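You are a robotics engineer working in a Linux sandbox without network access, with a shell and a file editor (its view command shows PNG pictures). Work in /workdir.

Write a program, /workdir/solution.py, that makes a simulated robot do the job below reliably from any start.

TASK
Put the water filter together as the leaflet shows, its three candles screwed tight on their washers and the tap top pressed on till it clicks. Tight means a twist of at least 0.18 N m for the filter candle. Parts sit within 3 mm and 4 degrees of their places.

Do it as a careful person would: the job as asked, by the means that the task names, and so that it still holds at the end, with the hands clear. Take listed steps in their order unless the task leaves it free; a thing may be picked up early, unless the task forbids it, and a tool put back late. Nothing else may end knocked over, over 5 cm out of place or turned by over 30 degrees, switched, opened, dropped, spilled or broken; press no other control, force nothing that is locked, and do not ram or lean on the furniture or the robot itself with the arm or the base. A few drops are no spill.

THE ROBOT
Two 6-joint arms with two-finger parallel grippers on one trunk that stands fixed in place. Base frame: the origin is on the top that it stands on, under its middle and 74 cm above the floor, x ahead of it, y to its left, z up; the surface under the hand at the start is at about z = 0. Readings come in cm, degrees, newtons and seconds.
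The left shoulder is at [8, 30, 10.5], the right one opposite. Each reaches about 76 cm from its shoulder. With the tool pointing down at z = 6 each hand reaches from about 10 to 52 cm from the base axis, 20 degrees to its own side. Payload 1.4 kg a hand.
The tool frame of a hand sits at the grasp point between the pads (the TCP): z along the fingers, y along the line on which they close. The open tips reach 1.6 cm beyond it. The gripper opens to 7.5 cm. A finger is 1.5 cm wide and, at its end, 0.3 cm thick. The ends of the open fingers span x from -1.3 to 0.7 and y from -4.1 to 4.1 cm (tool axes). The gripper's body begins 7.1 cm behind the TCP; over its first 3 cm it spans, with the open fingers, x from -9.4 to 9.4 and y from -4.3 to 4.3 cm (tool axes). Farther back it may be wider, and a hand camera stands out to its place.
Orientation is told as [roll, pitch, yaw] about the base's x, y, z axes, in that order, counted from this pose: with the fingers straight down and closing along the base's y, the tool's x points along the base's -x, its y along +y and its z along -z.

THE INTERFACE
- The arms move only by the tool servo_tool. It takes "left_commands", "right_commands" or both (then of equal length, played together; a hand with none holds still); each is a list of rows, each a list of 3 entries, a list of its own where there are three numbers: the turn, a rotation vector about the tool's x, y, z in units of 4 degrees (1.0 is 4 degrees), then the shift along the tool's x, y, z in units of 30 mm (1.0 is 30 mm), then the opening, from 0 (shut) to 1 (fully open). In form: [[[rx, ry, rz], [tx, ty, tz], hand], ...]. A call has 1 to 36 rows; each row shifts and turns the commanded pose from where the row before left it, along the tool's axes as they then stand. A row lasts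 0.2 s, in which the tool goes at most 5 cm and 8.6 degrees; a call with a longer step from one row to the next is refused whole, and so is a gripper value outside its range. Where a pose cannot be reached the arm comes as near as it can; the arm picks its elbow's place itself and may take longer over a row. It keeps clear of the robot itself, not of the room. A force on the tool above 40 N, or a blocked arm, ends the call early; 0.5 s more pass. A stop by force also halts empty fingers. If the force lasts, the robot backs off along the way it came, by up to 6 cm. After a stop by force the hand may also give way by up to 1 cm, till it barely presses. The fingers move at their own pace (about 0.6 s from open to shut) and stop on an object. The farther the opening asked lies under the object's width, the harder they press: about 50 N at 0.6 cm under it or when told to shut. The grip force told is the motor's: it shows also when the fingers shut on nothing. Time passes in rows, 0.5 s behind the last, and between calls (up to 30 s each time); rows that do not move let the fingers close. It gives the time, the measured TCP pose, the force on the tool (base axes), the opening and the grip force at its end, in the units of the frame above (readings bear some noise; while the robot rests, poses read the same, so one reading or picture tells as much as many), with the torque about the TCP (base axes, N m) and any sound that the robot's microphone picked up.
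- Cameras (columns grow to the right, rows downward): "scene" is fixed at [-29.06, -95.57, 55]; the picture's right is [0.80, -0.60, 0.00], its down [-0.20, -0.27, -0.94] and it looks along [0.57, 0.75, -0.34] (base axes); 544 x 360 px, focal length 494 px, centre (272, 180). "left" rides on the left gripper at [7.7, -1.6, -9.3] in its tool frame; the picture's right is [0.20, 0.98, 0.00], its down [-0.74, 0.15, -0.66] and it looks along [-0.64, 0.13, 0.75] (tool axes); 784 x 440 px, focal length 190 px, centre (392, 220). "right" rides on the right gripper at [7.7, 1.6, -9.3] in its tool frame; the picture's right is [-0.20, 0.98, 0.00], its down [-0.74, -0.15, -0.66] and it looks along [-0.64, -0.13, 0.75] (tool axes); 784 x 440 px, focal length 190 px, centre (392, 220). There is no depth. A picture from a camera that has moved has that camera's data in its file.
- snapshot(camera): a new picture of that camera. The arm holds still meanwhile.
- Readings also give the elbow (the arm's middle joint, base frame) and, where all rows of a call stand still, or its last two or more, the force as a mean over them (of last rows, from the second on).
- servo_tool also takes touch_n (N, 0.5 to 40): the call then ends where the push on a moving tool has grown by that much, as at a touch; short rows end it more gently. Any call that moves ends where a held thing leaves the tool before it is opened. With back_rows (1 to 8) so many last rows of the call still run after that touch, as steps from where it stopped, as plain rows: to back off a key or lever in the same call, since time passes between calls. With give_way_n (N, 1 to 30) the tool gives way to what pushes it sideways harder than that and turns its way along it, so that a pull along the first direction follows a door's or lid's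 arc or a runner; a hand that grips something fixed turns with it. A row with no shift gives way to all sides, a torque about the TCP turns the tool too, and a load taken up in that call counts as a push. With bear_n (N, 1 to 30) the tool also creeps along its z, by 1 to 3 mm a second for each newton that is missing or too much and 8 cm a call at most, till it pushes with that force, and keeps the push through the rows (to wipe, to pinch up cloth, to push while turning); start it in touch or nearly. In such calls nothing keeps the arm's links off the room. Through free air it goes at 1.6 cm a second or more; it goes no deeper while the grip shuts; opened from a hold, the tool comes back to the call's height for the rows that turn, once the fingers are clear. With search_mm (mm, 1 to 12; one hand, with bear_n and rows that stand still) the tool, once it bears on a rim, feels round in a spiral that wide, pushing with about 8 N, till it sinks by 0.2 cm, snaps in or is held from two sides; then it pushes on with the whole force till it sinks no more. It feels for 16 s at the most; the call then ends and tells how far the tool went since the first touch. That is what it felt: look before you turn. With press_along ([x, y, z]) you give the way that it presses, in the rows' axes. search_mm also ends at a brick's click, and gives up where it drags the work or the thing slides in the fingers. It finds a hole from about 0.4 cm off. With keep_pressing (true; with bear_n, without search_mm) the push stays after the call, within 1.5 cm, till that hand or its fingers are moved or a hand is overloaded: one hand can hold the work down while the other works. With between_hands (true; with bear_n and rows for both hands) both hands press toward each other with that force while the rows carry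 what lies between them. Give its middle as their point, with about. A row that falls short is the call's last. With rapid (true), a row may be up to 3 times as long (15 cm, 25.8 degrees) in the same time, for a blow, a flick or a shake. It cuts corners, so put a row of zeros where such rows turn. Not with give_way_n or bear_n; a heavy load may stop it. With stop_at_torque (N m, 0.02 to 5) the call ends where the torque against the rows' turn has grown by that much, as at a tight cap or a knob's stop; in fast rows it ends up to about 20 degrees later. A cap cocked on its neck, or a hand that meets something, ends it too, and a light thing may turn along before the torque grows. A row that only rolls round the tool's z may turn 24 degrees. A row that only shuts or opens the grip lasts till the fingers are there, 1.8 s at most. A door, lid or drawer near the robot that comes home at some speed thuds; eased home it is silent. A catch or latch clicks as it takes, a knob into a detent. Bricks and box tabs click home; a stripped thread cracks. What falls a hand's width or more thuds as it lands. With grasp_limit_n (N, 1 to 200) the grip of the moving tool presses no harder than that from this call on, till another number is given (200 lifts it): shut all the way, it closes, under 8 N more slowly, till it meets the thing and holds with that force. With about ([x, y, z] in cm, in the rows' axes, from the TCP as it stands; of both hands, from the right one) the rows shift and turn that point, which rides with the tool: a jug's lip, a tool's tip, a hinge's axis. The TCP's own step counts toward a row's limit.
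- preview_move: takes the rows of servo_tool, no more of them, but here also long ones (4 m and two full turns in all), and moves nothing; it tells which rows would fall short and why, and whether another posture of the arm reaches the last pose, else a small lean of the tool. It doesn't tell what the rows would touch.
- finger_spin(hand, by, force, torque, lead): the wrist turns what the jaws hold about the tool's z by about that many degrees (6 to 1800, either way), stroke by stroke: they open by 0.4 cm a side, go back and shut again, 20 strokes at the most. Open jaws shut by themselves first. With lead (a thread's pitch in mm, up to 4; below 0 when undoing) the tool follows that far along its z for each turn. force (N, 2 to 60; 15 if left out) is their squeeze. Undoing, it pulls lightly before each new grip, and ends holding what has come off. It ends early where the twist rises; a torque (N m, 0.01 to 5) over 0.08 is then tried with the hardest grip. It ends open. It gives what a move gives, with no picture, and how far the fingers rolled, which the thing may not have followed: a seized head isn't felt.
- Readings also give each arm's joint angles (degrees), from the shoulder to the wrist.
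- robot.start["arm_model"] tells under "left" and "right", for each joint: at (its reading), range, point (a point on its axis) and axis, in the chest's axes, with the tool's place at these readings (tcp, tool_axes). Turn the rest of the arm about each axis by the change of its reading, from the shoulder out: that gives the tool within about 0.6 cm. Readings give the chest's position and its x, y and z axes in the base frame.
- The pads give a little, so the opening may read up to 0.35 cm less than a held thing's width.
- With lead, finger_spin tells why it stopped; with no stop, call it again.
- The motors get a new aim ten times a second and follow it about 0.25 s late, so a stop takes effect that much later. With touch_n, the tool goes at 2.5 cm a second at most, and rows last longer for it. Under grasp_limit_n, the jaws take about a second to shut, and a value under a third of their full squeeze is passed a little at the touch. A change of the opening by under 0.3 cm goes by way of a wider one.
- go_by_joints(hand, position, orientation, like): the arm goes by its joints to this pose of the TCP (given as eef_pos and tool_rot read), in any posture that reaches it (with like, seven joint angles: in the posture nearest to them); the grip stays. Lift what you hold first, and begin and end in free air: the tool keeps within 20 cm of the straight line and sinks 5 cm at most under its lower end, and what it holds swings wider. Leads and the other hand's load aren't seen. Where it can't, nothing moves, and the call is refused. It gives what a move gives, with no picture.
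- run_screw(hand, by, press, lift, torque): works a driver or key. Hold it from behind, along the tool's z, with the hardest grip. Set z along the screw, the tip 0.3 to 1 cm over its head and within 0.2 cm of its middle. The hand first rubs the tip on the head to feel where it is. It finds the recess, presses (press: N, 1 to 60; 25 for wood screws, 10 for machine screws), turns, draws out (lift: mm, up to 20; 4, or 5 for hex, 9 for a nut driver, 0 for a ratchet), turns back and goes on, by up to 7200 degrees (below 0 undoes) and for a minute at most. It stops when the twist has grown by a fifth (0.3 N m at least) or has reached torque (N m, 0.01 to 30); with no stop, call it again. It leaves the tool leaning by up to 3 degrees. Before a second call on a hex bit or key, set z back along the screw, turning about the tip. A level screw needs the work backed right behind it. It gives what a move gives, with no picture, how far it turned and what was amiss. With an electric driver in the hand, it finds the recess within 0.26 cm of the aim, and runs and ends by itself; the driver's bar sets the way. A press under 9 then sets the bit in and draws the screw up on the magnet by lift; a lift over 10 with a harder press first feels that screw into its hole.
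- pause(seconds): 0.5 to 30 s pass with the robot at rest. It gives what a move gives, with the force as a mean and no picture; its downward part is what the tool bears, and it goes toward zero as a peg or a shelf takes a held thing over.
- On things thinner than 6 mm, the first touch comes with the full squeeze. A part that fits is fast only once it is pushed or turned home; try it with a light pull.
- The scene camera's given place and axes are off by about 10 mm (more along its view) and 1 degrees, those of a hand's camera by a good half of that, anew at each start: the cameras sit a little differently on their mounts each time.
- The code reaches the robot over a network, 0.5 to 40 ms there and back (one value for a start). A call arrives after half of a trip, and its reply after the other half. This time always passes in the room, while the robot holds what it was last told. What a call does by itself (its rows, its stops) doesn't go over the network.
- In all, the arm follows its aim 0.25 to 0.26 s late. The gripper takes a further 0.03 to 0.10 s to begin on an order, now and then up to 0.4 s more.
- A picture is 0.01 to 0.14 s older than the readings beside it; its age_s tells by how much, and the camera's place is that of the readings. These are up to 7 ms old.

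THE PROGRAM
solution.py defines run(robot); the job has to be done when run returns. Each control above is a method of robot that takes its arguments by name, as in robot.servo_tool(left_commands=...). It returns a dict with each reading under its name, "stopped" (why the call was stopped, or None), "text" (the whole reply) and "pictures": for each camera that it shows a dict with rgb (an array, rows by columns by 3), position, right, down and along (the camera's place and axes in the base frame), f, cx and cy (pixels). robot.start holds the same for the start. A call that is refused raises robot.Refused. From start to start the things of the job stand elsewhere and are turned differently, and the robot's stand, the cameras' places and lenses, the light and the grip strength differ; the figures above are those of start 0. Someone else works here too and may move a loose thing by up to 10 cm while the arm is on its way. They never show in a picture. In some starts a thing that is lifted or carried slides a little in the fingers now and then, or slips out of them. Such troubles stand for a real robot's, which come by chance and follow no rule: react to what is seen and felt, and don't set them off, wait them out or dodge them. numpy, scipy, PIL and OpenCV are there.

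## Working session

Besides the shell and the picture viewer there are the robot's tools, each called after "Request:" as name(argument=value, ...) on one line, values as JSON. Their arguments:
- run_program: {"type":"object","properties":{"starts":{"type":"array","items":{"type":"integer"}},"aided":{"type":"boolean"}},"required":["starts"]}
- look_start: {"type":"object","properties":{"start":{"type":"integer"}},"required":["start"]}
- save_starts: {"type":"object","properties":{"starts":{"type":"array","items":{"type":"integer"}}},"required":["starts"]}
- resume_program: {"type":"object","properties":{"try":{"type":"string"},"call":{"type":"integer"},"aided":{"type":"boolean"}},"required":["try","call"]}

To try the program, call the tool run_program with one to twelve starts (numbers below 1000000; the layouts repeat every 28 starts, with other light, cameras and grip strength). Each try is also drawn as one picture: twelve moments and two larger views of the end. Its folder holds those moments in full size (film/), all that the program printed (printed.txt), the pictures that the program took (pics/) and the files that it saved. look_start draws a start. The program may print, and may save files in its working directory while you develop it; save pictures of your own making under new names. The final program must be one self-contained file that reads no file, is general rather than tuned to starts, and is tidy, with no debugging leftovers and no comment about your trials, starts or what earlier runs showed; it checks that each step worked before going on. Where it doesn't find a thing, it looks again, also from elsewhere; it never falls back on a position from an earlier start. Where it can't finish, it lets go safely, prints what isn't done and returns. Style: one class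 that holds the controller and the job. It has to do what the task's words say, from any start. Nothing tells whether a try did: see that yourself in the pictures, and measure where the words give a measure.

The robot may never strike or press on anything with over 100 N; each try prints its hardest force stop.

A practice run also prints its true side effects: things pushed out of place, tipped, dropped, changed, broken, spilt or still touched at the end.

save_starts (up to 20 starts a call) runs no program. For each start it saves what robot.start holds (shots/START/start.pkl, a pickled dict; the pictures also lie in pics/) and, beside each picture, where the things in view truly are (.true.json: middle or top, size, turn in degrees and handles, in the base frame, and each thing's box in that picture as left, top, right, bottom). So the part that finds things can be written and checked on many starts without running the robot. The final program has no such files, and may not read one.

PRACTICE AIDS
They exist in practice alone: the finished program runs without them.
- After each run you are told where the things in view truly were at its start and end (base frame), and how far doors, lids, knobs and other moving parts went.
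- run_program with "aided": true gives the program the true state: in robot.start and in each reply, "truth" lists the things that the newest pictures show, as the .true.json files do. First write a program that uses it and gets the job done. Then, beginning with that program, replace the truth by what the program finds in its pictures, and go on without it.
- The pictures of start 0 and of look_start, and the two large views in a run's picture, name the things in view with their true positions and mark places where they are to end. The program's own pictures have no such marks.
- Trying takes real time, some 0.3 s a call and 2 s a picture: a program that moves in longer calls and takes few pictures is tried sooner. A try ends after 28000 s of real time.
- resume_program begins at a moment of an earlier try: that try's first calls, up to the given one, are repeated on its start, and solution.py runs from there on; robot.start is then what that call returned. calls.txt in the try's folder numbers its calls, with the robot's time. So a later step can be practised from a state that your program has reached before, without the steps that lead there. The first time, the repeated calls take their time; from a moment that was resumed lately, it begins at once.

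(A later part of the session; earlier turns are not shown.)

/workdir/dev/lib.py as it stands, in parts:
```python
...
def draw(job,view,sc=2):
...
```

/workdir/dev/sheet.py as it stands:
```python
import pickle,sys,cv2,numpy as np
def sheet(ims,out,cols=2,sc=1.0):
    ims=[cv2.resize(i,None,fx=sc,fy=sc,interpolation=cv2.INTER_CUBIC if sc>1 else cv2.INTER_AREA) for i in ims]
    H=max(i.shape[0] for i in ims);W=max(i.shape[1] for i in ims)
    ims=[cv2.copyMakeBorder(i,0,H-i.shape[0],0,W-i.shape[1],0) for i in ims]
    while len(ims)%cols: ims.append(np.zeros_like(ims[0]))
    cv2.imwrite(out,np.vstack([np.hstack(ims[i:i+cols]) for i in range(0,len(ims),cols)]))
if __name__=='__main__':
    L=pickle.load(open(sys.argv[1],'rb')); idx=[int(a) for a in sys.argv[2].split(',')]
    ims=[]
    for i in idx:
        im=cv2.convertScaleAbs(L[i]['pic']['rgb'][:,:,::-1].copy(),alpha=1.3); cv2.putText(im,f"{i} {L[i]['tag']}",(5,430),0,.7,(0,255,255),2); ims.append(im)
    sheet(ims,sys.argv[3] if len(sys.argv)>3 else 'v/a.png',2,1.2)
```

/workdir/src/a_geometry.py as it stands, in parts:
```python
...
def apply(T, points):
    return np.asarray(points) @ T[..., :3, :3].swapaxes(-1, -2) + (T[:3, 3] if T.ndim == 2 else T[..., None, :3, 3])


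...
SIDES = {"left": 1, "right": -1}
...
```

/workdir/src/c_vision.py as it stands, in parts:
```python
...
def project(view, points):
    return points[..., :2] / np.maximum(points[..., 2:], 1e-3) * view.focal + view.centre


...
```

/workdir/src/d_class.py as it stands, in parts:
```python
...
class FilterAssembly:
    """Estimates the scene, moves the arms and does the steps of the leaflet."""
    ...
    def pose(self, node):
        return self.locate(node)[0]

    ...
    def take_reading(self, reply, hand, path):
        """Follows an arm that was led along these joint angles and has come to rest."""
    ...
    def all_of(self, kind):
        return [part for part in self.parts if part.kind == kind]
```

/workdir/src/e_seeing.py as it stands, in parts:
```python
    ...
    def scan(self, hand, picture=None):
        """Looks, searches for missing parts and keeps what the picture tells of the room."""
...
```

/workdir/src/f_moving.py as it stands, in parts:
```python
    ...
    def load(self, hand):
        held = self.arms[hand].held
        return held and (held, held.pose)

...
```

```bash
cd /workdir && cat src/e_seeing.py src/f_moving.py
```

```text
    # ------------------------------------------------------------ seeing

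    def make_view(self, hand, picture):
        rgb = picture["rgb"].astype("f4")
        view = Record(hand=hand, rgb=rgb, focal=picture["f"], centre=np.array([picture["cx"], picture["cy"]]) - 0.5,
                      tone=cv2.GaussianBlur(tone(rgb).astype("f4"), (0, 0), 0.6))
        self.mask_robot(view)
        return view

    def mask_robot(self, view):
        """Marks the pixels that neither this hand nor the arms can cover."""
        mount, mask = self.arms[view.hand].camera.pose, np.zeros(view.rgb.shape[:2], "u1")
        body = grid([-8, 1], [-4.5, 4.5], [-6.2, -12])
        roots = [np.vstack([piece, piece[4:] * [1, 1, 0] - [0, 0, 7]])
                 for piece in finger_pieces(self.reply[view.hand + "_finger_gap"])[1::2]]
        for piece in [body, *roots, *finger_pieces(self.reply[view.hand + "_finger_gap"])]:
            corners = project(view, apply(inv(mount), piece))
            cv2.fillConvexPoly(mask, cv2.convexHull(corners.round().astype("i4")), 1)
        mask = cv2.dilate(mask, np.ones((5, 5), "u1"))
        self.arms[view.hand].sight = Record(focal=view.focal, centre=view.centre, free=1 - mask.astype("f4"))
        spheres = np.vstack([POLE_SPHERES] + [self.arm_spheres(hand, arm.q, hand != view.hand)
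                                              for hand, arm in self.arms.items()])
        rays = unit(np.c_[(grid(*map(np.arange, np.array(mask.shape[::-1]) // 4)) * 4 + 1.5 - view.centre) / view.focal,
                          np.ones(mask.size // 16)])
        centres = apply(inv(self.pose(self.arms[view.hand].camera)), spheres[:, :3])
        reach = (centres ** 2).sum(1) - (spheres[:, 3] + 0.8) ** 2
        covered = (rays @ centres[reach > 0].T > np.sqrt(reach[reach > 0])).any(1)
        mask |= covered.reshape(mask.shape[1] // 4, -1).T.repeat(4, 0).repeat(4, 1)
        view.free = cv2.erode(1 - mask, np.ones((3, 3), "u1"), borderValue=0).astype("f4")

    def scene(self, without=None):
        return [(part.kind, self.pose(part)) for part in self.parts if part is not without]

    def find_mount(self, view):
        """Finds where the camera sits on the hand, from the outline of the fingers."""
        camera, gap = self.arms[view.hand].camera, self.reply[view.hand + "_finger_gap"]
        M, J = self.relative(view.hand, camera)
        fit = fit_edges(view, M, lambda D: finger_edges(view, inv(M @ D), gap), J @ self.covariance @ J.T)
        if fit and fit.share > 0.5:
            soften = inv(np.eye(6) + fit.matrix @ spread(0.02, 0.2))
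            self.learn(J, soften @ fit.matrix, soften @ fit.vector)
            self.mask_robot(view)

    def fit_part(self, view, part):
        """Fits a part where the estimate expects it; None if too little of it is in view."""
        camera = self.arms[view.hand].camera
        (M, J), C, others = self.relative(part, camera), self.pose(camera), self.scene(part)
        centre, radius = bounding_ball(part.kind)
        way = apply(inv(M), np.zeros(3)) - centre
        if apply(M, centre)[2] < 0.2 * norm(way) - radius or norm(way) > 50 + 6 * radius:
            return None
        blur = (0.012 + 0.0008 * norm(way)) * (1.5 if part.kind == "tank" else 1)
        noise = spread(blur, blur / radius / DEG)
        noise[:3, :3] += np.outer(way, way) * (blur / SOLIDS[part.kind][0, 3]) ** 2
        noise = adjoint(shift(*centre)) @ noise @ adjoint(shift(*centre)).T
        prior = J @ self.covariance @ J.T + noise
        fit = fit_edges(view, M, lambda D: expected_edges(view, C, part.kind, C @ M @ D, others), prior)
        if fit:
            soften = inv(np.eye(6) + fit.matrix @ noise)
            fit.J, fit.matrix, fit.vector = J, soften @ fit.matrix, soften @ fit.vector
            fit.pose, fit.surprise = C @ M @ as_pose(fit.motion), fit.motion @ solve(prior, fit.motion)
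            fit.colours = self.colour_share(view, C, part.kind, fit.pose, others)
            fit.good = fit.share > 0.55 and fit.colours > 0.7 and fit.surprise < 30
        return fit

    def colour_share(self, view, camera, kind, T, others):
        """The share of a part's pixels that have the hue that they should."""
        centre, radius = bounding_ball(kind)
        around = grid(*[np.linspace(-radius, radius, 20)] * 2, [0])
        pixels = project(view, apply(inv(camera) @ T, centre) + around)
        pixels = pixels[unhidden(view, pixels)]
        if len(pixels):
            colour, _, owner = render([(kind, T)] + others, camera[:3, 3], rays_through(view, camera, pixels))
            own = (owner == 0) & np.isfinite(colour[:, 0])
            if own.any():
                off = sample(view.tone, pixels[None, own])[0] - tone(colour[own])
                return (norm(off * [0.7, 1, 1], axis=1) < 0.3 + 0.3 * abs(tone(colour[own])[:, 1])).mean()
        return 1.0

    def look(self, hand, picture=None, only=None):
        """Takes a picture and brings the parts in it up to date; view.fits tells how each fitted."""
        view = self.make_view(hand, picture or self.robot.snapshot(camera=hand)["pictures"][hand])
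        if not self.arms[hand].held and len(self.sightings) < 12:
            self.find_mount(view)
        view.fits = {}
        for part in sorted(only or self.parts, key=lambda p: -SOLIDS[p.kind][0, 3] + 5 * (p.kind == "tank")):
            fit = view.fits[part.at] = self.fit_part(view, part)
            if fit and fit.good:
                self.learn(fit.J, fit.matrix, fit.vector)
                part.seen, part.missed = part.seen + 1, 0
            elif fit and fit.count > 20:
                part.missed += 1
        return view

    def colour_masks(self, view):
        """Pictures of where each colour shows, off the robot and the known parts."""
        bright, blue, red = np.moveaxis(view.tone, -1, 0)
        wood = (blue < -0.2) & (blue > -0.75) & (red > 0.045) & (red < 0.25)
        level = np.median(bright[wood]) if wood.any() else 2.0
        masks = {"wood": wood, "red": (red > 0.35) & (blue + 1.9 * red > -0.15), "blue": blue > 0.5,
                 "black": (bright < level - 0.13) & (abs(blue - 0.05) < 0.25),
                 "white": (bright > level + 0.06) & (abs(blue) < 0.2) & (red < 0.045),
                 "pale": (bright > level + 0.1) & (blue > -0.2) & (blue < 0.55),
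                 "tinted": (blue > -0.1) & (blue < 0.5) & (abs(bright - level) < 0.18)}
        known, to_camera = np.zeros(wood.shape, "u1"), inv(self.pose(self.arms[view.hand].camera))
        circle = turn(2, np.arange(0, 360, 20))[:, :3, 0]
        for part in self.parts:
            for x, y, _, radius, *heights in SOLIDS[part.kind] if not part.missed else []:
                seen = apply(to_camera @ self.pose(part), np.vstack([circle * radius + [x, y, z] for z in heights]))
                if seen[:, 2].min() > 0.5:
                    cv2.fillConvexPoly(known, cv2.convexHull(project(view, seen).round().astype("i4")), 1)
        masks["open"] = (view.free > 0) & (known == 0)
        return {name: (mask & masks["open"]).astype("f4") for name, mask in masks.items()}

    def from_above(self, view, camera, image, cells, height):
        seen = apply(inv(camera), np.dstack([cells, np.full(cells.shape[:2], height)]))
        return sample(image, project(view, seen), cv2.BORDER_CONSTANT)

    def likely_places(self, view, masks, kind):
        """Places on the table where the picture shows something like this kind of part."""
        colour, height, inner, outer = MARKS[kind]
        step, camera = np.clip(outer / 4, 0.3, 1), self.pose(self.arms[view.hand].camera)
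        xs, ys = np.arange(-3, 74, step), np.arange(-45, 85, step)
        cells = grid(xs, ys).reshape(len(xs), len(ys), 2)
        radii = np.hypot(*np.meshgrid(*[np.arange(-7 - outer // step, 8 + outer // step) * step] * 2))
        ring, around = (radii >= inner) & (radii <= outer), (radii > 1.3 * outer) & (radii < 1.3 * outer + 3 * step)
        kernel = ring / ring.sum() - 0.8 * around / around.sum()
        score = cv2.filter2D(self.from_above(view, camera, masks[colour], cells, height), -1, kernel)
        score[norm(cells - camera[:2, 3], axis=-1) > min(2.5 * (camera[2, 3] - height), 35 + 4 * outer)] = 0
        for _ in range(2 + COUNTS[kind]):
            best = np.unravel_index(score.argmax(), score.shape)
            if score[best] < 0.3:
                return
            yield cells[best]
            score[norm(cells - cells[best], axis=-1) < max(1.2 * outer, 3)] = 0

    def try_place(self, view, part, place):
        """Fits a part that may stand about here, turned any way."""
        slack = 0.3 + 0.15 * MARKS[part.kind][3] * (2 if part.kind == "tank" else 1)
        self.put(part, None, shift(*place, 0), spread([slack, slack, 0.02], [0.1, 0.1, 0]))
        fit = self.fit_part(view, part)
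        if not fit or fit.share < 0.35:
            return None
        camera, others = self.pose(self.arms[view.hand].camera), self.scene(part)

        def support(yaw):
            T = fit.pose @ turn(2, yaw)
            edges = expected_edges(view, camera, part.kind, T, others)
            if edges is None:
                return -np.inf
            pixels = project(view, apply(inv(camera) @ T, edges.points))[:, None]
            strength = edge_strength(view, pixels, edges.normals, edges.jumps, 2.5)
            return (np.clip(strength, 0, 0.5) - 0.15).sum()
        yaw = max(range(0, PERIODS.get(part.kind, 1), 5), key=support) + heading(fit.pose[:2, 0])
        centre = bounding_ball(part.kind)[0]
        eye, sight = camera[:3, 3], apply(fit.pose, centre) - camera[:3, 3]
        place = (eye + sight * (centre[2] - eye[2]) / min(sight[2], -1))[:2]
        self.put(part, None, shift(*place, 0) @ turn(2, yaw), spread([0.5, 0.5, 0.02], [0.1, 0.1, 3]))
        return self.fit_part(view, part)

    def detect(self, view):
        """Searches a picture for the parts that are not known, or not where they were."""
        masks = self.colour_masks(view)
        for kind in SHAPES:
            for place in self.likely_places(view, masks, kind):
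                lost = [p for p in self.all_of(kind) if p.missed and p.parent is None]
                if len(self.all_of(kind)) == COUNTS[kind] and not lost:
                    break
                if any(norm(self.pose(p)[:2, 3] - place) < SOLIDS[p.kind][0, 3] + SOLIDS[kind][0, 3] - 0.5
                       for p in self.parts if p.parent is None and p not in lost):
                    continue
                near = min(lost, key=lambda p: norm(p.pose[:2, 3] - place), default=None)
                if near and len(self.all_of(kind)) < COUNTS[kind] and norm(near.pose[:2, 3] - place) > 12:
                    near = None
                free = set(range(2 * (ARM_ERRORS + 6), STATE_SIZE, 6)) - {p.at for p in self.parts}
                part = near or Record(kind=kind, at=min(free), seen=0)
                before = dict(vars(part)), self.covariance.copy()
                fit = self.try_place(view, part, place)
                self.note("try", view, part, place, fit)
                if fit and fit.good and fit.share > 0.65 and fit.count > 9 + 0.7 * MARKS[kind][3] ** 2:
                    self.parts += [] if near else [part]
                    self.loosen(part, spread([20, 20, 0], 0))
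                    self.learn(fit.J, fit.matrix, fit.vector)
                    part.seen, view.fits[part.at] = part.seen + 1, fit
                    masks = self.colour_masks(view)
                else:
                    vars(part).update(before[0])
                    self.covariance = before[1]
        return masks

    def note(self, *what):
        pass

    def scan(self, hand, picture=None):
        """Looks, searches for missing parts and keeps what the picture tells of the room."""
        view = self.look(hand, picture)
        masks, arm = self.detect(view), self.arms[hand]
        self.sightings.append(Record(hand=hand, q=arm.q, round=self.round, focal=view.focal, centre=view.centre,
                                     wood=masks["wood"], open=masks["open"]))
        self.map_room()
        return view

    def map_room(self, exploring=True):
        """Finds the side wall, and the heights of whatever else hides the table top."""
        levels = [0, 3, 6, 10, 15, 20]
        bare, shown, self.coverage = np.zeros((len(levels), *TABLE.shape[:2]), bool), 0, 0
        for view in self.sightings:
            camera = self.true_frames(view.hand, view.q)[6] @ self.arms[view.hand].camera.pose
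            way = norm(TABLE - camera[:2, 3], axis=-1)
            near = way < 3 * camera[2, 3]
            open_table = near & (self.from_above(view, camera, view.open, TABLE, 0) > 0.9)
            shown, self.coverage = shown + open_table, self.coverage + open_table * sharpness(way, camera[2, 3])
            for i, level in enumerate(levels):
                bare[i] |= near & (self.from_above(view, camera, view.wood, TABLE, level) > 0.9)
        for part in self.parts:
            for x, y, _, radius, *_ in SOLIDS[part.kind][:3] if part.parent is None else []:
                self.footprints |= norm(TABLE - apply(part.pose, (x, y, 0))[:2], axis=-1) < radius + 2.5
        bare[0] = cv2.morphologyEx(bare[0].astype("u1"), cv2.MORPH_OPEN, np.ones((2, 2), "u1"))
        wooden = bare[0, 15:75].sum(0) > 4 + 0.25 * (shown[15:75] > 0).sum(0)
        self.wall = TABLE[0, wooden, 1].max(initial=42)
        unknown = ~bare[0] & ~self.footprints & (TABLE[..., 0] > 15) & (TABLE[..., 1] < self.wall - 2)
        hidden = cv2.morphologyEx((unknown & (shown > 0)).astype("u1"), cv2.MORPH_OPEN, np.ones((5, 5), "u1")) > 0
        # What cannot be seen over, like the leaflet, is taken to lean back from its foot.
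        slope = np.zeros(hidden.shape)
        for i in range(1, len(slope)):
            slope[i] = (slope[i - 1] + 1.55) * hidden[i]
        if exploring:
            slope[cv2.morphologyEx(unknown.astype("u1"), cv2.MORPH_OPEN, np.ones((9, 9), "u1")) > 0] = 18
        self.clutter = np.minimum(slope, np.where(bare.any(0), np.take(levels, bare.argmax(0)), 30))
        self.room = None

    # ------------------------------------------------------------ keeping clear

    def arm_spheres(self, hand, q, with_hand=True, gap=None):
        """Spheres that fill an arm, links first, for one or many sets of joint readings."""
        frames = self.true_frames(hand, q)
        groups = dict(LINK_SPHERES)
        if with_hand:
            groups[6] = hand_spheres(hand, self.arms[hand].gap if gap is None else gap)
        return np.concatenate([np.concatenate([apply(frames[i], s[:, :3]), np.broadcast_to(
            s[:, 3:], q.shape[:-1] + (len(s), 1))], -1) for i, s in groups.items()], -2)

    def clearance(self, hand, q, gap=None, load=None, ignore=()):
        """Least distance of the arm and its load (part, pose in the hand) from everything else, for each q."""
        spheres, links = self.arm_spheres(hand, q, True, gap), sum(map(len, LINK_SPHERES.values()))
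        upper_arm, tool = spheres[:, None, :8], spheres[:, links:][:, ::-3, None]
        least = (norm((tool - upper_arm)[..., :3], axis=-1) - tool[..., 3] - upper_arm[..., 3]).min((1, 2)) - 1
        if load:
            shell = part_spheres(load[0].kind)
            spheres = np.hstack([spheres, np.dstack([apply(self.true_frames(hand, q)[6] @ load[1], shell[:, :3]),
                                                     np.tile(shell[:, 3], (len(q), 1))])])
        spheres = spheres[:, len(LINK_SPHERES[0]):]
        points, radii = spheres[..., :3], spheres[..., 3]
        gaps = np.minimum(points[..., 2] + 1.0 * (radii < 0.65), self.wall - 1 - points[..., 1])
        if self.room is None:
            self.room = distance_transform_edt(np.arange(1, 46) > self.clutter[..., None]) - 0.7
        cells = np.clip((points - [*TABLE[0, 0], 1]).round().astype(int), 0, np.array(self.room.shape) - 1)
        gaps = np.minimum(gaps, self.room[tuple(np.moveaxis(cells, -1, 0))] + 9 * (not self.clutter.any())) - radii
        other = next(h for h in SIDES if h != hand)
        balls = np.vstack([POLE_SPHERES, self.arm_spheres(other, self.arms[other].q)])
        balls = balls[(balls[:, 3] > 1) | (np.arange(len(balls)) % 4 == 0)] + [0, 0, 0, 1]
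        rings = [np.c_[balls[:, :2], -9 + 0 * balls[:, 3], balls[:, 3], balls[:, 2:3] + balls[:, 3:] * [-0.8, 0.8]]]
        for part in self.parts:
            if part not in ignore and part is not self.arms[hand].held and not (load and part is load[0]):
                T, solids = self.pose(part), SOLIDS[part.kind]
                rings.append(np.c_[apply(T, solids[:, :3] * [1, 1, 0])[:, :2], solids[:, 2:4], solids[:, 4:] + T[2, 3]])
        points, radii, gaps = points.reshape(-1, 3), radii.ravel(), gaps.ravel()
        for x, y, inner, outer, bottom, top in np.vstack(rings):
            i = np.flatnonzero(abs(points[:, 1] - y) < outer + radii + 4)
            r, z = np.hypot(points[i, 0] - x, points[i, 1] - y), points[i, 2]
            dr, dz = np.maximum(inner - r, r - outer), np.maximum(bottom - z, z - top)
            distance = np.hypot(np.maximum(dr, 0), np.maximum(dz, 0)) + np.minimum(np.maximum(dr, dz), 0)
            gaps[i] = np.minimum(gaps[i], distance - radii[i])
        least = np.minimum(least, gaps.reshape(len(q), -1).min(1))
        return np.minimum(np.minimum(least, 0.6 * (joint_margin(q) - 1)), 4)

    def load(self, hand):
        held = self.arms[hand].held
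        return held and (held, held.pose)

    def route(self, hand, goal):
        """Joint angles of the corners of a free path to the goal's joint angles, or None."""
        start, load = self.arms[hand].q, self.load(hand)
        ends = np.array([start, goal])
        tools = self.true_frames(hand, ends)[6]
        rng, count = np.random.default_rng(0), 400
        mix, side = rng.random((3, count)), rng.integers(0, 2, count)
        swing = np.where(mix[0] < 0.5, ends[side, 0], start[0] + (goal[0] - start[0]) * (2.6 * mix[0] - 1.45))
        radius = norm(tools[:, :2, 3] - shoulder(hand)[:2, 3], axis=1)[side] * np.where(mix[1] < 0.4, 1, 0.4 + 0.7 * mix[1])
        height = tools[side, 2, 3] + mix[2] ** 1.5 * (max(tools[:, 2, 3].max() + 8, 32) - tools[side, 2, 3])
        yaw = (heading(tools[:, :2, 1]) - 90 - ends[:, 0])[side] * (mix[0] < 0.4)
        tilt = lean(tools)[side] + rng.uniform(0, 1, count) ** 2 * 35
        vias = self.joints_for(hand, shift(*shoulder(hand)[:2, 3], 0) @ turn(2, swing) @ shift(radius, 0, height)
                               @ tool_pose(yaw, np.minimum(tilt, 65)))
        nodes = np.vstack([ends, vias[self.clearance(hand, vias, load=load) > 2][:90]])
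        at_ends = self.clearance(hand, ends, load=load)
        lengths = norm((nodes[:, None] - nodes) * [1, 1, 0.8, 0.5, 0.4, 0.3], axis=-1) + 12
        checked = set()
        for _ in range(300):
            before = dijkstra(lengths, indices=1, return_predecessors=True)[1]
            if before[0] < 0:
                break
            path = [0]
            while path[-1] != 1:
                path.append(before[path[-1]])
            for a, b in set(zip(path, path[1:])) - checked:
                qs = np.linspace(nodes[a], nodes[b], int(lengths[a, b] / 2))
                way = self.true_frames(hand, qs)[6][:, None, :3, 3] - tools[:, :3, 3]
                wanted = np.minimum((at_ends - 0.3 + 0.15 * norm(way, axis=-1)).min(1), 1.8)
                if (self.clearance(hand, qs, load=load) < wanted).any():
                    lengths[a, b] = lengths[b, a] = 0
                    break
                checked.add((a, b))
            else:
                return nodes[path]
        return None

    # ------------------------------------------------------------ moving

    def play(self, hand, poses, **options):
        """Leads a hand through poses, given as its readings would be; tells why it was stopped, if it was."""
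        arm = self.arms[hand]
        for first in range(0, len(poses), 36):
            chunk = np.array(poses[first:first + 36])
            steps = [as_motion(step) for step in inv([arm.aim, *chunk[:-1]]) @ chunk]
            rows = [[(s[3:] / (4 * DEG)).tolist(), (s[:3] / 3).tolist(), float(arm.gap / FULL_GAP)] for s in steps]
            reply = self.robot.servo_tool(**{hand + "_commands": rows}, **options)
            self.take_reading(reply, hand, joint_angles(hand, chunk))
            arm.aim = chunk[-1]
            if reply["stopped"]:
                arm.aim, arm.trim = self.read_pose(hand), np.zeros(3)
                return reply["stopped"]
        return None

    def go(self, hand, goal, speed=1.0):
        """Takes the tool to the pose by a free path."""
        arm, corners = self.arms[hand], self.route(hand, self.joints_for(hand, goal))
        if corners is None:
            raise Setback("no free path for the %s hand" % hand)
        corners[0], poses = joint_angles(hand, arm.aim), []
        for a, b in zip(corners, corners[1:]):
            fine = link_frames(hand, np.linspace(a, b, 13))[6]
            steps = np.array([as_motion(step) for step in inv(fine[:-1]) @ fine[1:]])
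            rows = 12 * 1.57 * max(norm(steps[:, :3], axis=1).max() / 4.2, norm(steps[:, 3:], axis=1).max() / (7.8 * DEG))
            share = (1 - np.cos(np.linspace(0, np.pi, int(rows / speed) + 3)[1:, None])) / 2
            poses += list(link_frames(hand, a + share * (b - a))[6])
        arm.trim = np.zeros(3)
        stopped = self.play(hand, poses)
        if stopped or norm((self.read_pose(hand) - arm.aim)[:3, 3]) > 2:
            arm.aim = self.read_pose(hand)
            raise Setback("the %s hand did not arrive (%s)" % (hand, stopped))

    def line(self, hand, goal, step=1.0):
        """Readings along a straight line to the pose, in steps of at most this length."""
        arm = self.arms[hand]
        end = shift(*arm.trim) @ link_frames(hand, self.joints_for(hand, goal))[6]
        motion = as_motion(inv(arm.aim) @ end)
        count = int(max(norm(motion[:3]) / step, norm(motion[3:]) / DEG / min(6 * step, 7))) + 1
        return [arm.aim @ as_pose(motion * (k + 1) / count) for k in range(count)]

    def slide(self, hand, goal, step=1.0, **options):
        return self.play(hand, self.line(hand, goal, step), **options)

    def rise(self, hand, height):
        """Straight up, tilting outward no more than the joints need."""
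        start, poses = self.pose(hand), []
        outward = turn(2, self.arms[hand].q[0])
        tilts = outward @ turn(1, -np.arange(0, 50.0)) @ inv(outward)
        for z in np.linspace(start[2, 3], height, 12)[1:]:
            q = self.joints_for(hand, shift(*start[:2, 3], z) @ tilts @ shift(*-start[:3, 3]) @ start)
            poses.append(link_frames(hand, q[np.minimum(joint_margin(q), 6).argmax()])[6])
        self.play(hand, poses)

    def stations(self, hand, spots):
        """Tool poses for rows of swing, radius, height and yaw, each as upright as the joints allow."""
        swing, radius, height, yaw = spots.T[..., None]
        T = (shift(*shoulder(hand)[:2, 3], 0) @ turn(2, swing) @ shift(radius, 0, height)
             @ tool_pose(yaw, np.arange(-8, 56, 5.0)))
        q = joint_angles(hand, T @ inv(as_pose(self.arms[hand].errors[42:])))
        return T[np.arange(len(T)), np.minimum(joint_margin(q), 9).argmax(1)]

    def look_for(self, wanted, hands=SIDES):
        """Scans from the place that best shows the table cells with these weights."""
        cells, weights = TABLE[::3, ::3][wanted[::3, ::3] > 0.01], wanted[::3, ::3][wanted[::3, ::3] > 0.01]
        options = []
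        for hand in hands:
            arm = self.arms[hand]
            tools = self.stations(hand, grid(np.arange(-90, 91, 15), [17, 25, 33, 42], [14, 19, 25], [-40, 0, 40]))
            cameras = tools @ arm.camera.pose
            seen = apply(inv(cameras), np.c_[cells, np.ones(len(cells))])
            way, height = cameras[:, None, :2, 3] - cells, cameras[:, 2, 3, None]
            shown = sample(arm.sight.free, project(arm.sight, seen) * 1.1 - 0.1 * arm.sight.centre, cv2.BORDER_CONSTANT)
            for kind, T in self.scene():
                if SOLIDS[kind][:, 5].max() > 5:
                    along = np.clip(((T[:2, 3] - cells) * way).sum(-1) / (way ** 2).sum(-1), 0,
                                    (T[2, 3] + SOLIDS[kind][:, 5].max()) / height)
                    shown *= norm(cells + along[..., None] * way - T[:2, 3], axis=-1) > SOLIDS[kind][0, 3]
            q = self.joints_for(hand, tools)
            gain = (shown * sharpness(norm(way, axis=-1), height)) @ weights / (1 + abs(q - arm.q).max(1) / 300)
            for earlier in self.sightings:
                gain[(abs(q - earlier.q).max(1) < 8) & (earlier.hand == hand) & (earlier.round == self.round)] *= 0.3
            free = np.flatnonzero(self.clearance(hand, q, load=self.load(hand)) > 2.5)
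            options += [(gain[i], hand, tools[i]) for i in free]
        for _, hand, tool in sorted(options, key=lambda option: -option[0])[:6]:
            try:
                self.go(hand, tool)
                return self.scan(hand)
            except Setback:
                continue
        return None

    def survey(self):
        """Looks round until all parts are found and both cameras have seen them from several sides."""
        for hand in SIDES:
            self.scan(hand, self.robot.start["pictures"][hand])
        for hand in SIDES:
            self.rise(hand, 24)
            self.scan(hand)
        x, y = np.moveaxis(TABLE, -1, 0)
        for count in range(24):
            if count >= 6 and len(self.parts) == sum(COUNTS.values()):
                break
            reachable = (x > 0) & (x < 68) & (y > -40) & (y < self.wall) & (np.hypot(x - 6, abs(y) - 30) > 9)
            self.look_for(reachable * 0.3 ** self.coverage, [list(SIDES)[count % 2]] if count < 6 else SIDES)
        self.map_room(exploring=False)
```

```bash
cd /workdir && cat dev/lib.py dev/harness.py dev/x4.py dev/t6.py dev/t4.py dev/ed.py dev/t7.py; ls runs runs/008_start1
```

```text
import glob,pickle,sys,time,json,os
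exec(compile(''.join(open(f).read() for f in sorted(glob.glob('/workdir/src/*.py'))),'/workdir/solution.py','exec'))
from sheet import sheet
np.set_printoptions(linewidth=200,suppress=True,precision=2)
NAMES={'water filter base':'base','tap seal':'seal','tap top':'tap top','candle deck':'deck','sealing washer':'washer','upper tank':'tank','filter lid':'lid','strainer cup':'strainer','filler cap':'cap','filter candle':'candle'}
def true_pose(t):
    k=NAMES[t['name']];c=np.array(t['centre'],float);c[2]=t['foot_top_z'][0]
    if k=='base': return shift(*c)@turn(2,t['yaw']+90)@shift(1.79,0,0)
    if k=='deck': return shift(*c)@turn(2,t['yaw']+90)@shift(-.8,0,0)
    return shift(*c)
def draw(job,view,sc=2):
    im=cv2.resize(cv2.convertScaleAbs(view.rgb[:,:,::-1]*(1-.3*(view.free[...,None]==0)),alpha=1.3),None,fx=sc,fy=sc,interpolation=cv2.INTER_CUBIC)
    C=job.pose(job.arms[view.hand].camera)
    for p in job.parts:
        e=expected_edges(view,C,p.kind,job.pose(p),job.scene(p))
        if e is None: continue
        u=project(view,apply(inv(C)@job.pose(p),e.points));off,ok=edge_offsets(view,u,e,2)
        for a,o,g in zip(u,off,ok): cv2.circle(im,tuple(int(b) for b in ((a+.5)*sc-.5).round()),1,(0,255,0) if g and abs(o)<.8 else (0,255,255) if g else (0,0,255),-1)
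    return im
def fs(f): return 'none' if f is None else f'n{f.count} sh{f.share:.2f} col{f.colours:.2f} sur{f.surprise:.0f} {"ok" if f.good else "BAD"}'
def load_log(run):
    L=pickle.load(open(f'runs/{run}/log.pkl','rb'))
    for c in ('left','right','scene'):
        files=sorted(glob.glob(f'runs/{run}/pics/*_{c}.png'),key=lambda f:int(os.path.basename(f).split('_')[0]))
        ps=[r['pictures'][c] for name,kw,r in L if c in r['pictures']]
        for p,f in zip(ps[::-1],files[::-1]): p['rgb']=cv2.imread(f)[:,:,::-1].copy()
    return L
class Replay:
    def __init__(s,L): s.L=L;s.n=0;s.start=L[0][2];s.Refused=RuntimeError
    def __getattr__(s,name):
        def call(**kw):
            s.n+=1;assert s.L[s.n][0]==name,(s.n,name,s.L[s.n][0]);return s.L[s.n][2]
        return call
def rescan(L,note=None,each=None):
    """runs the estimator over a log's pictures, whatever moves were made"""
    job=FilterAssembly(Record(start=L[0][2]))
    if note: job.note=note
    for h in SIDES:
        v=job.scan(h,L[0][2]['pictures'][h])
        if each: each(job,v,0)
    for n,(name,kw,r) in enumerate(L):
        if name=='servo_tool': job.take_reading(r,'left' if 'left_commands' in kw else 'right',[])
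        if name=='snapshot' and kw['camera']!='scene':
            v=job.scan(kw['camera'],r['pictures'][kw['camera']])
            if each: each(job,v,n)
    return job
def room_picture(job):
    im=cv2.applyColorMap((job.clutter*8).clip(0,255).astype('u1'),cv2.COLORMAP_JET);im=cv2.resize(im,None,fx=4,fy=4,interpolation=0)
    px=lambda x,y:(int((y+75.5)*4),int((x+10.5)*4))
    for p in job.parts: cv2.circle(im,px(*job.pose(p)[:2,3]),int(SOLIDS[p.kind][0,3]*4),(255,255,255),1)
    cv2.line(im,px(80,-75),px(80,job.wall),(0,255,0));cv2.line(im,px(-10,job.wall),px(80,job.wall),(0,255,0))
    return im[::-1,::-1].copy()


# ---- development harness
import pickle, os, time, traceback, copy
class Recorder:
    def __init__(s, robot, n=0):
        s.r = robot; s.start = robot.start; s.Refused = robot.Refused; s.n = n; s.log = []
        s.log.append(('start', None, s.strip(robot.start)))
    def strip(s, r):
        r = dict(r); r['pictures'] = {k: {a: b for a, b in p.items() if a != 'rgb'} for k, p in r.get('pictures', {}).items()}
        return r
    def __getattr__(s, name):
        def call(**kw):
            s.n += 1; r = getattr(s.r, name)(**kw); s.log.append((name, kw, s.strip(r))); return r
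        return call
def state(job): return {k: v for k, v in vars(job).items() if k not in ('robot', 'room')}
def run(robot):
    rec=Recorder(robot); job=FilterAssembly(rec); t0=time.process_time()
    try: job.survey()
    except Exception: traceback.print_exc()
    pickle.dump(rec.log,open('log.pkl','wb'))
    print(job.wall,[p.kind for p in job.parts],len(job.parts),time.process_time()-t0)
from lib import *
L=load_log(sys.argv[1]);ims=[]
def each(job,v,n):
    print(n,v.hand,job.wall,[(p.kind,fs(v.fits.get(p.at))) for p in job.parts if v.fits.get(p.at) and not v.fits[p.at].good]);ims.append(draw(job,v,1))
job=rescan(L,lambda w,v,p,pl,f:f and f.share>.3 and print('    try',p.kind,pl,fs(f)),each)
sel=list(map(int,sys.argv[2].split(','))) if len(sys.argv)>2 else range(min(5,len(ims)))
sheet([ims[i] for i in sel]+[room_picture(job)],'v/a.png',2,1.1)
from lib import *
L=pickle.load(open('runs/006_start0/log.pkl','rb'));start=pickle.load(open('shots/0/start.pkl','rb'))
job=FilterAssembly(Record(start=start));job.note=lambda w,v,p,pl,f:print('    try',p.kind,pl,fs(f))
truth=[(NAMES[t['name']],true_pose(t)) for l in L[:8] for t in l['truth'] if t['name'] in NAMES]
for h in SIDES: job.scan(h,start['pictures'][h])
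ims=[]
for i in [0,1,2,3,4,12,13,16,18,19,39,40,41,42]:
    l=L[i];job.take_reading(l['read'],l['h'],[]);t0=time.time();v=job.scan(l['h'],l['pic']);print(i,l['h'],round(time.time()-t0,2),job.wall)
    for p in job.parts:
        T=job.pose(p);e=min([(T-U)[:3,3] for k,U in truth if k==p.kind],key=norm);print('  ',p.kind,e,fs(v.fits.get(p.at)))
    ims.append(draw(job,v,1))
sheet(ims[:6],'v/a.png',2,1.2)
def sub(f,a,b,n=1):
    p='/workdir/src/'+[x for x in __import__('os').listdir('/workdir/src') if x.startswith(f) and x.endswith('.py')][0];s=open(p).read()
    assert s.count(a)==n,(f,a,s.count(a));open(p,'w').write(s.replace(a,b))
def cut(f,a,b,new):
    """replaces from the start of a up to (not including) b"""
    p='/workdir/src/'+[x for x in __import__('os').listdir('/workdir/src') if x.startswith(f) and x.endswith('.py')][0];s=open(p).read()
    i=s.index(a);j=s.index(b,i+1) if b else len(s);open(p,'w').write(s[:i]+new+s[j:])
from lib import *
L=pickle.load(open('runs/006_start0/log.pkl','rb'))
def crop(i,x0,y0,x1,y1,sc): return cv2.resize(cv2.convertScaleAbs(L[i]['pic']['rgb'][y0:y1,x0:x1,::-1].copy(),alpha=1.4),None,fx=sc,fy=sc,interpolation=cv2.INTER_CUBIC)
sheet([crop(4,150,0,450,200,3),crop(25,440,0,740,280,2.5),crop(57,250,20,550,220,3),crop(53,220,0,620,260,2.3)],'v/a.png',2)
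runs:
002_start1
004_start0
005_start0
006_start0
007_start0
007_start30
007_start59
008_start0
008_start1
008_start17

runs/008_start1:
calls.txt
film
film.png
log.pkl
pics
printed.txt
solution.py
```

View /workdir/start0/pics/000_scene.png

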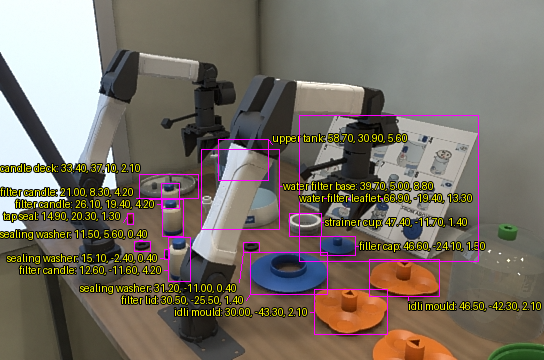

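```bash
cd /workdir && python3 dev/t6.py 008_start1 2>&1 | head -60; python3 dev/t4.py | grep -v "try" | head -120
```

```text
    try candle [31.12 18.38] n53 sh0.81 col0.94 sur9 ok
    try candle [ 8.62 58.5 ] n60 sh0.72 col0.92 sur1 ok
    try strainer [46. 19.] n51 sh0.84 col0.94 sur1 ok
    try tap top [20.8  31.07] n21 sh1.00 col0.89 sur0 ok
    try washer [21.75 21.6 ] n15 sh0.87 col0.88 sur0 ok
    try washer [21.3 37.8] n18 sh1.00 col0.90 sur0 ok
    try washer [37.05 56.7 ] n16 sh0.88 col0.71 sur0 ok
    try seal [22.2 51. ] n20 sh1.00 col0.85 sur0 ok
0 left 83.0 []
    try cap [46. 10.] n30 sh1.00 col0.97 sur7 ok
0 right 83.0 []
    try base [40. 41.] n207 sh0.53 col0.97 sur1 BAD
4 left 83.0 []
6 right 83.0 []
    try base [38. 39.] n104 sh0.62 col0.94 sur1 ok
    try lid [23. 10.] n69 sh0.84 col0.91 sur1 ok
8 right 83.0 []
    try base [37. 40.] n78 sh0.46 col0.89 sur0 BAD
10 right 83.0 []
0 left 0.86 48.0
   deck [-0.31 -0.04  0.  ] n78 sh0.91 col1.00 sur1 ok
   cap [ 0.38 -0.23 -0.  ] n24 sh0.96 col0.94 sur1 ok
   strainer [ 0.84 -0.38  0.  ] n46 sh0.76 col0.10 sur2 BAD
1 left 0.87 48.0
   deck [-0.37  0.03  0.  ] n23 sh0.87 col1.00 sur1 ok
   cap [ 0.28 -0.08 -0.  ] n24 sh1.00 col0.94 sur1 ok
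   strainer [ 0.2  -0.01 -0.  ] n35 sh0.89 col0.92 sur0 ok
   base [-0.02  0.15  0.  ] n191 sh0.79 col0.87 sur1 ok
   lid [ 0.21 -0.3   0.  ] n67 sh0.81 col0.95 sur1 ok
   candle [-0.03 -0.16  0.  ] n27 sh0.70 col0.95 sur0 ok
   tap top [-0.04 -0.05 -0.  ] n12 sh1.00 col0.92 sur0 ok
   washer [ 0.07 -0.02 -0.  ] n14 sh0.86 col0.87 sur0 ok
   tank [-0.3   0.41 -0.  ] n57 sh0.70 col0.99 sur1 ok
2 left 0.3 48.0
   deck [-0.41  0.14  0.  ] none
   cap [ 0.21  0.08 -0.  ] n24 sh1.00 col0.90 sur0 ok
   strainer [ 0.14  0.13 -0.  ] n40 sh0.80 col0.95 sur0 ok
   base [-0.06  0.28  0.  ] n187 sh0.77 col0.91 sur1 ok
   lid [ 0.18 -0.15  0.  ] n60 sh0.95 col0.98 sur1 ok
   candle [-0.06 -0.06  0.  ] n50 sh0.88 col0.90 sur1 ok
   tap top [-0.07  0.06 -0.  ] n15 sh1.00 col0.87 sur0 ok
   washer [ 0.03  0.11 -0.  ] n13 sh1.00 col0.82 sur0 ok
   tank [-0.37  0.5  -0.  ] n29 sh0.52 col0.99 sur1 BAD
   candle [-0.25  0.12  0.  ] n43 sh0.98 col0.92 sur0 ok
   washer [-0.12  0.05 -0.  ] n18 sh1.00 col0.98 sur0 ok
3 left 0.19 48.0
   deck [-0.36  0.1   0.  ] none
   cap [ 0.25  0.03 -0.  ] n16 sh1.00 col0.89 sur0 ok
   strainer [0.14 0.12 0.  ] n30 sh0.90 col1.00 sur0 ok
   base [-0.04  0.26  0.  ] n227 sh0.67 col0.91 sur1 ok
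   lid [ 0.2  -0.18  0.  ] n77 sh0.88 col0.97 sur0 ok
   candle [-0.03 -0.09  0.  ] none
   tap top [-0.04  0.03 -0.  ] none
   washer [ 0.06  0.09 -0.  ] n15 sh1.00 col0.90 sur0 ok
   tank [-0.37  0.36 -0.  ] n75 sh0.67 col0.98 sur3 ok
   candle [-0.23  0.09  0.  ] none
   washer [-0.09  0.02 -0.  ] none
4 left 0.21 48.0
   deck [-0.43  0.12 -0.  ] n79 sh0.84 col0.96 sur2 ok
   cap [ 0.15  0.08 -0.  ] n18 sh1.00 col0.97 sur1 ok
   strainer [0.03 0.17 0.  ] n55 sh0.78 col0.94 sur1 ok
   base [-0.12  0.3   0.01] n215 sh0.60 col0.88 sur3 ok
   lid [ 0.13 -0.12 -0.  ] n34 sh0.91 col1.00 sur1 ok
   candle [-0.1  -0.05  0.  ] none
   tap top [-0.12  0.07 -0.  ] none
   washer [-0.02  0.14 -0.  ] none
   tank [-0.45  0.39 -0.  ] n48 sh0.69 col0.99 sur2 ok
   candle [-0.3   0.13  0.  ] none
   washer [-0.17  0.07 -0.  ] none
12 left 0.24 49.0
   deck [-0.44  0.12 -0.  ] n35 sh0.94 col1.00 sur1 ok
   cap [ 0.18  0.07 -0.  ] n9 sh1.00 col0.87 sur0 ok
   strainer [0.05 0.17 0.  ] n20 sh0.90 col0.94 sur0 ok
   base [-0.12  0.29  0.01] n182 sh0.78 col0.85 sur4 ok
   lid [ 0.14 -0.13 -0.  ] n70 sh0.90 col0.97 sur2 ok
   candle [-0.08 -0.03 -0.  ] n42 sh0.74 col0.95 sur1 ok
   tap top [-0.11  0.07 -0.  ] n14 sh1.00 col0.92 sur0 ok
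   washer [-0.01  0.13 -0.  ] n13 sh0.77 col0.87 sur0 ok
   tank [-0.44  0.42 -0.  ] n61 sh0.74 col0.99 sur0 ok
   candle [-0.29  0.07  0.  ] n33 sh0.70 col0.92 sur3 ok
   washer [-0.15  0.05 -0.  ] none
   candle [-0.27  0.16  0.  ] n22 sh0.95 col0.93 sur0 ok
13 left 0.22 48.0
   deck [-0.45  0.13 -0.  ] n22 sh0.91 col1.00 sur0 ok
   cap [ 0.17  0.08 -0.  ] n32 sh1.00 col0.92 sur1 ok
   strainer [0.04 0.18 0.  ] n34 sh0.74 col0.79 sur0 ok
   base [-0.14  0.3   0.01] n182 sh0.68 col0.97 sur1 ok
   lid [ 0.12 -0.12  0.  ] n84 sh0.82 col0.98 sur4 ok
   candle [-0.09 -0.   -0.  ] none
   tap top [-0.12  0.09 -0.  ] none
   washer [-0.04  0.16 -0.  ] n17 sh0.88 col0.93 sur0 ok
   tank [-0.41  0.46 -0.  ] n65 sh0.58 col1.00 sur4 ok
   candle [-0.3   0.09  0.  ] none
   washer [-0.16  0.07 -0.  ] none
   candle [-0.28  0.17 -0.  ] n25 sh0.84 col0.97 sur0 ok
16 left 0.29 49.0
   deck [-0.49  0.19  0.  ] n148 sh0.84 col1.00 sur5 ok
   cap [ 0.08  0.13 -0.  ] none
   strainer [-0.04  0.23  0.  ] none
   base [-0.21  0.35  0.01] n36 sh0.92 col1.00 sur4 ok
   lid [ 0.04 -0.06  0.  ] none
   candle [-0.16  0.07 -0.  ] n52 sh0.81 col0.95 sur2 ok
   tap top [-0.19  0.15 -0.  ] none
   washer [-0.11  0.21 -0.  ] none
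   tank [-0.46  0.5  -0.01] n58 sh0.53 col0.99 sur1 BAD
   candle [-0.38  0.15 -0.  ] n45 sh0.89 col0.90 sur2 ok
   washer [-0.22  0.14 -0.  ] n16 sh1.00 col0.94 sur0 ok
   candle [-0.33  0.22  0.  ] n58 sh0.97 col0.86 sur0 ok
   washer [-0.27  0.15 -0.  ] n21 sh1.00 col0.99 sur0 ok
   seal [-0.43  0.17  0.  ] n22 sh1.00 col0.84 sur0 ok
18 left 0.28 48.0
   deck [-0.51  0.25  0.  ] n151 sh0.91 col0.97 sur3 ok
   cap [ 0.01  0.18 -0.  ] n21 sh1.00 col0.89 sur1 ok
   strainer [-0.1   0.27  0.  ] none
   base [-0.25  0.39  0.01] n77 sh0.86 col1.00 sur12 ok
   lid [-0.03 -0.01  0.01] n64 sh0.75 col0.98 sur3 ok
   candle [-0.22  0.14 -0.  ] n17 sh0.71 col0.97 sur1 ok
   tap top [-0.24  0.21 -0.  ] n16 sh1.00 col0.93 sur0 ok
   washer [-0.17  0.27 -0.  ] n12 sh0.67 col0.89 sur0 ok
   tank [-0.48  0.53 -0.  ] n9 sh0.22 col0.94 sur0 BAD
   candle [-0.4   0.22 -0.  ] n60 sh0.82 col0.91 sur2 ok
   washer [-0.26  0.22 -0.  ] n16 sh1.00 col0.99 sur0 ok
   candle [-0.36  0.3  -0.  ] n67 sh0.90 col0.90 sur2 ok
   washer [-0.32  0.23 -0.  ] none
   seal [-0.46  0.25  0.  ] none
19 left 0.22 49.0
   deck [-0.43  0.23  0.  ] n137 sh0.86 col0.90 sur2 ok
   cap [ 0.03  0.16 -0.  ] none
   strainer [-0.06  0.25  0.  ] none
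   base [-0.2   0.38  0.01] n105 sh0.61 col0.95 sur1 ok
   lid [-0.01 -0.02  0.01] none
   candle [-0.18  0.15 -0.  ] none
   tap top [-0.19  0.21 -0.  ] none
   washer [-0.13  0.26 -0.  ] none
   tank [-0.42  0.51 -0.01] n24 sh0.75 col0.99 sur2 ok
   candle [-0.34  0.22 -0.  ] none
   washer [-0.22  0.22 -0.  ] none
   candle [-0.29  0.29 -0.  ] none
   washer [-0.26  0.23 -0.  ] none
```

```bash
cd /workdir && cat > dev/t8.py <<'E'
from lib import *
L=pickle.load(open('runs/006_start0/log.pkl','rb'));start=pickle.load(open('shots/0/start.pkl','rb'))
job=FilterAssembly(Record(start=start))
for h in SIDES: job.scan(h,start['pictures'][h])
ims=[]
for i in [0,1,2,3,4,12,13,16,18,19]:
    l=L[i];job.take_reading(l['read'],l['h'],[]);v=job.scan(l['h'],l['pic'])
    if i in (4,13):
        b=job.all_of('base')[0];u=project(v,apply(inv(job.pose(job.arms[v.hand].camera))@job.pose(b),[0,0,8]))
        im=draw(job,v,4);x,y=(u*4).astype(int);ims.append(im[max(y-440,0):y+440,max(x-480,0):x+480])
sheet(ims,'v/a.png',2,1)
E
python3 dev/t8.py
```

```text
(no output)
```

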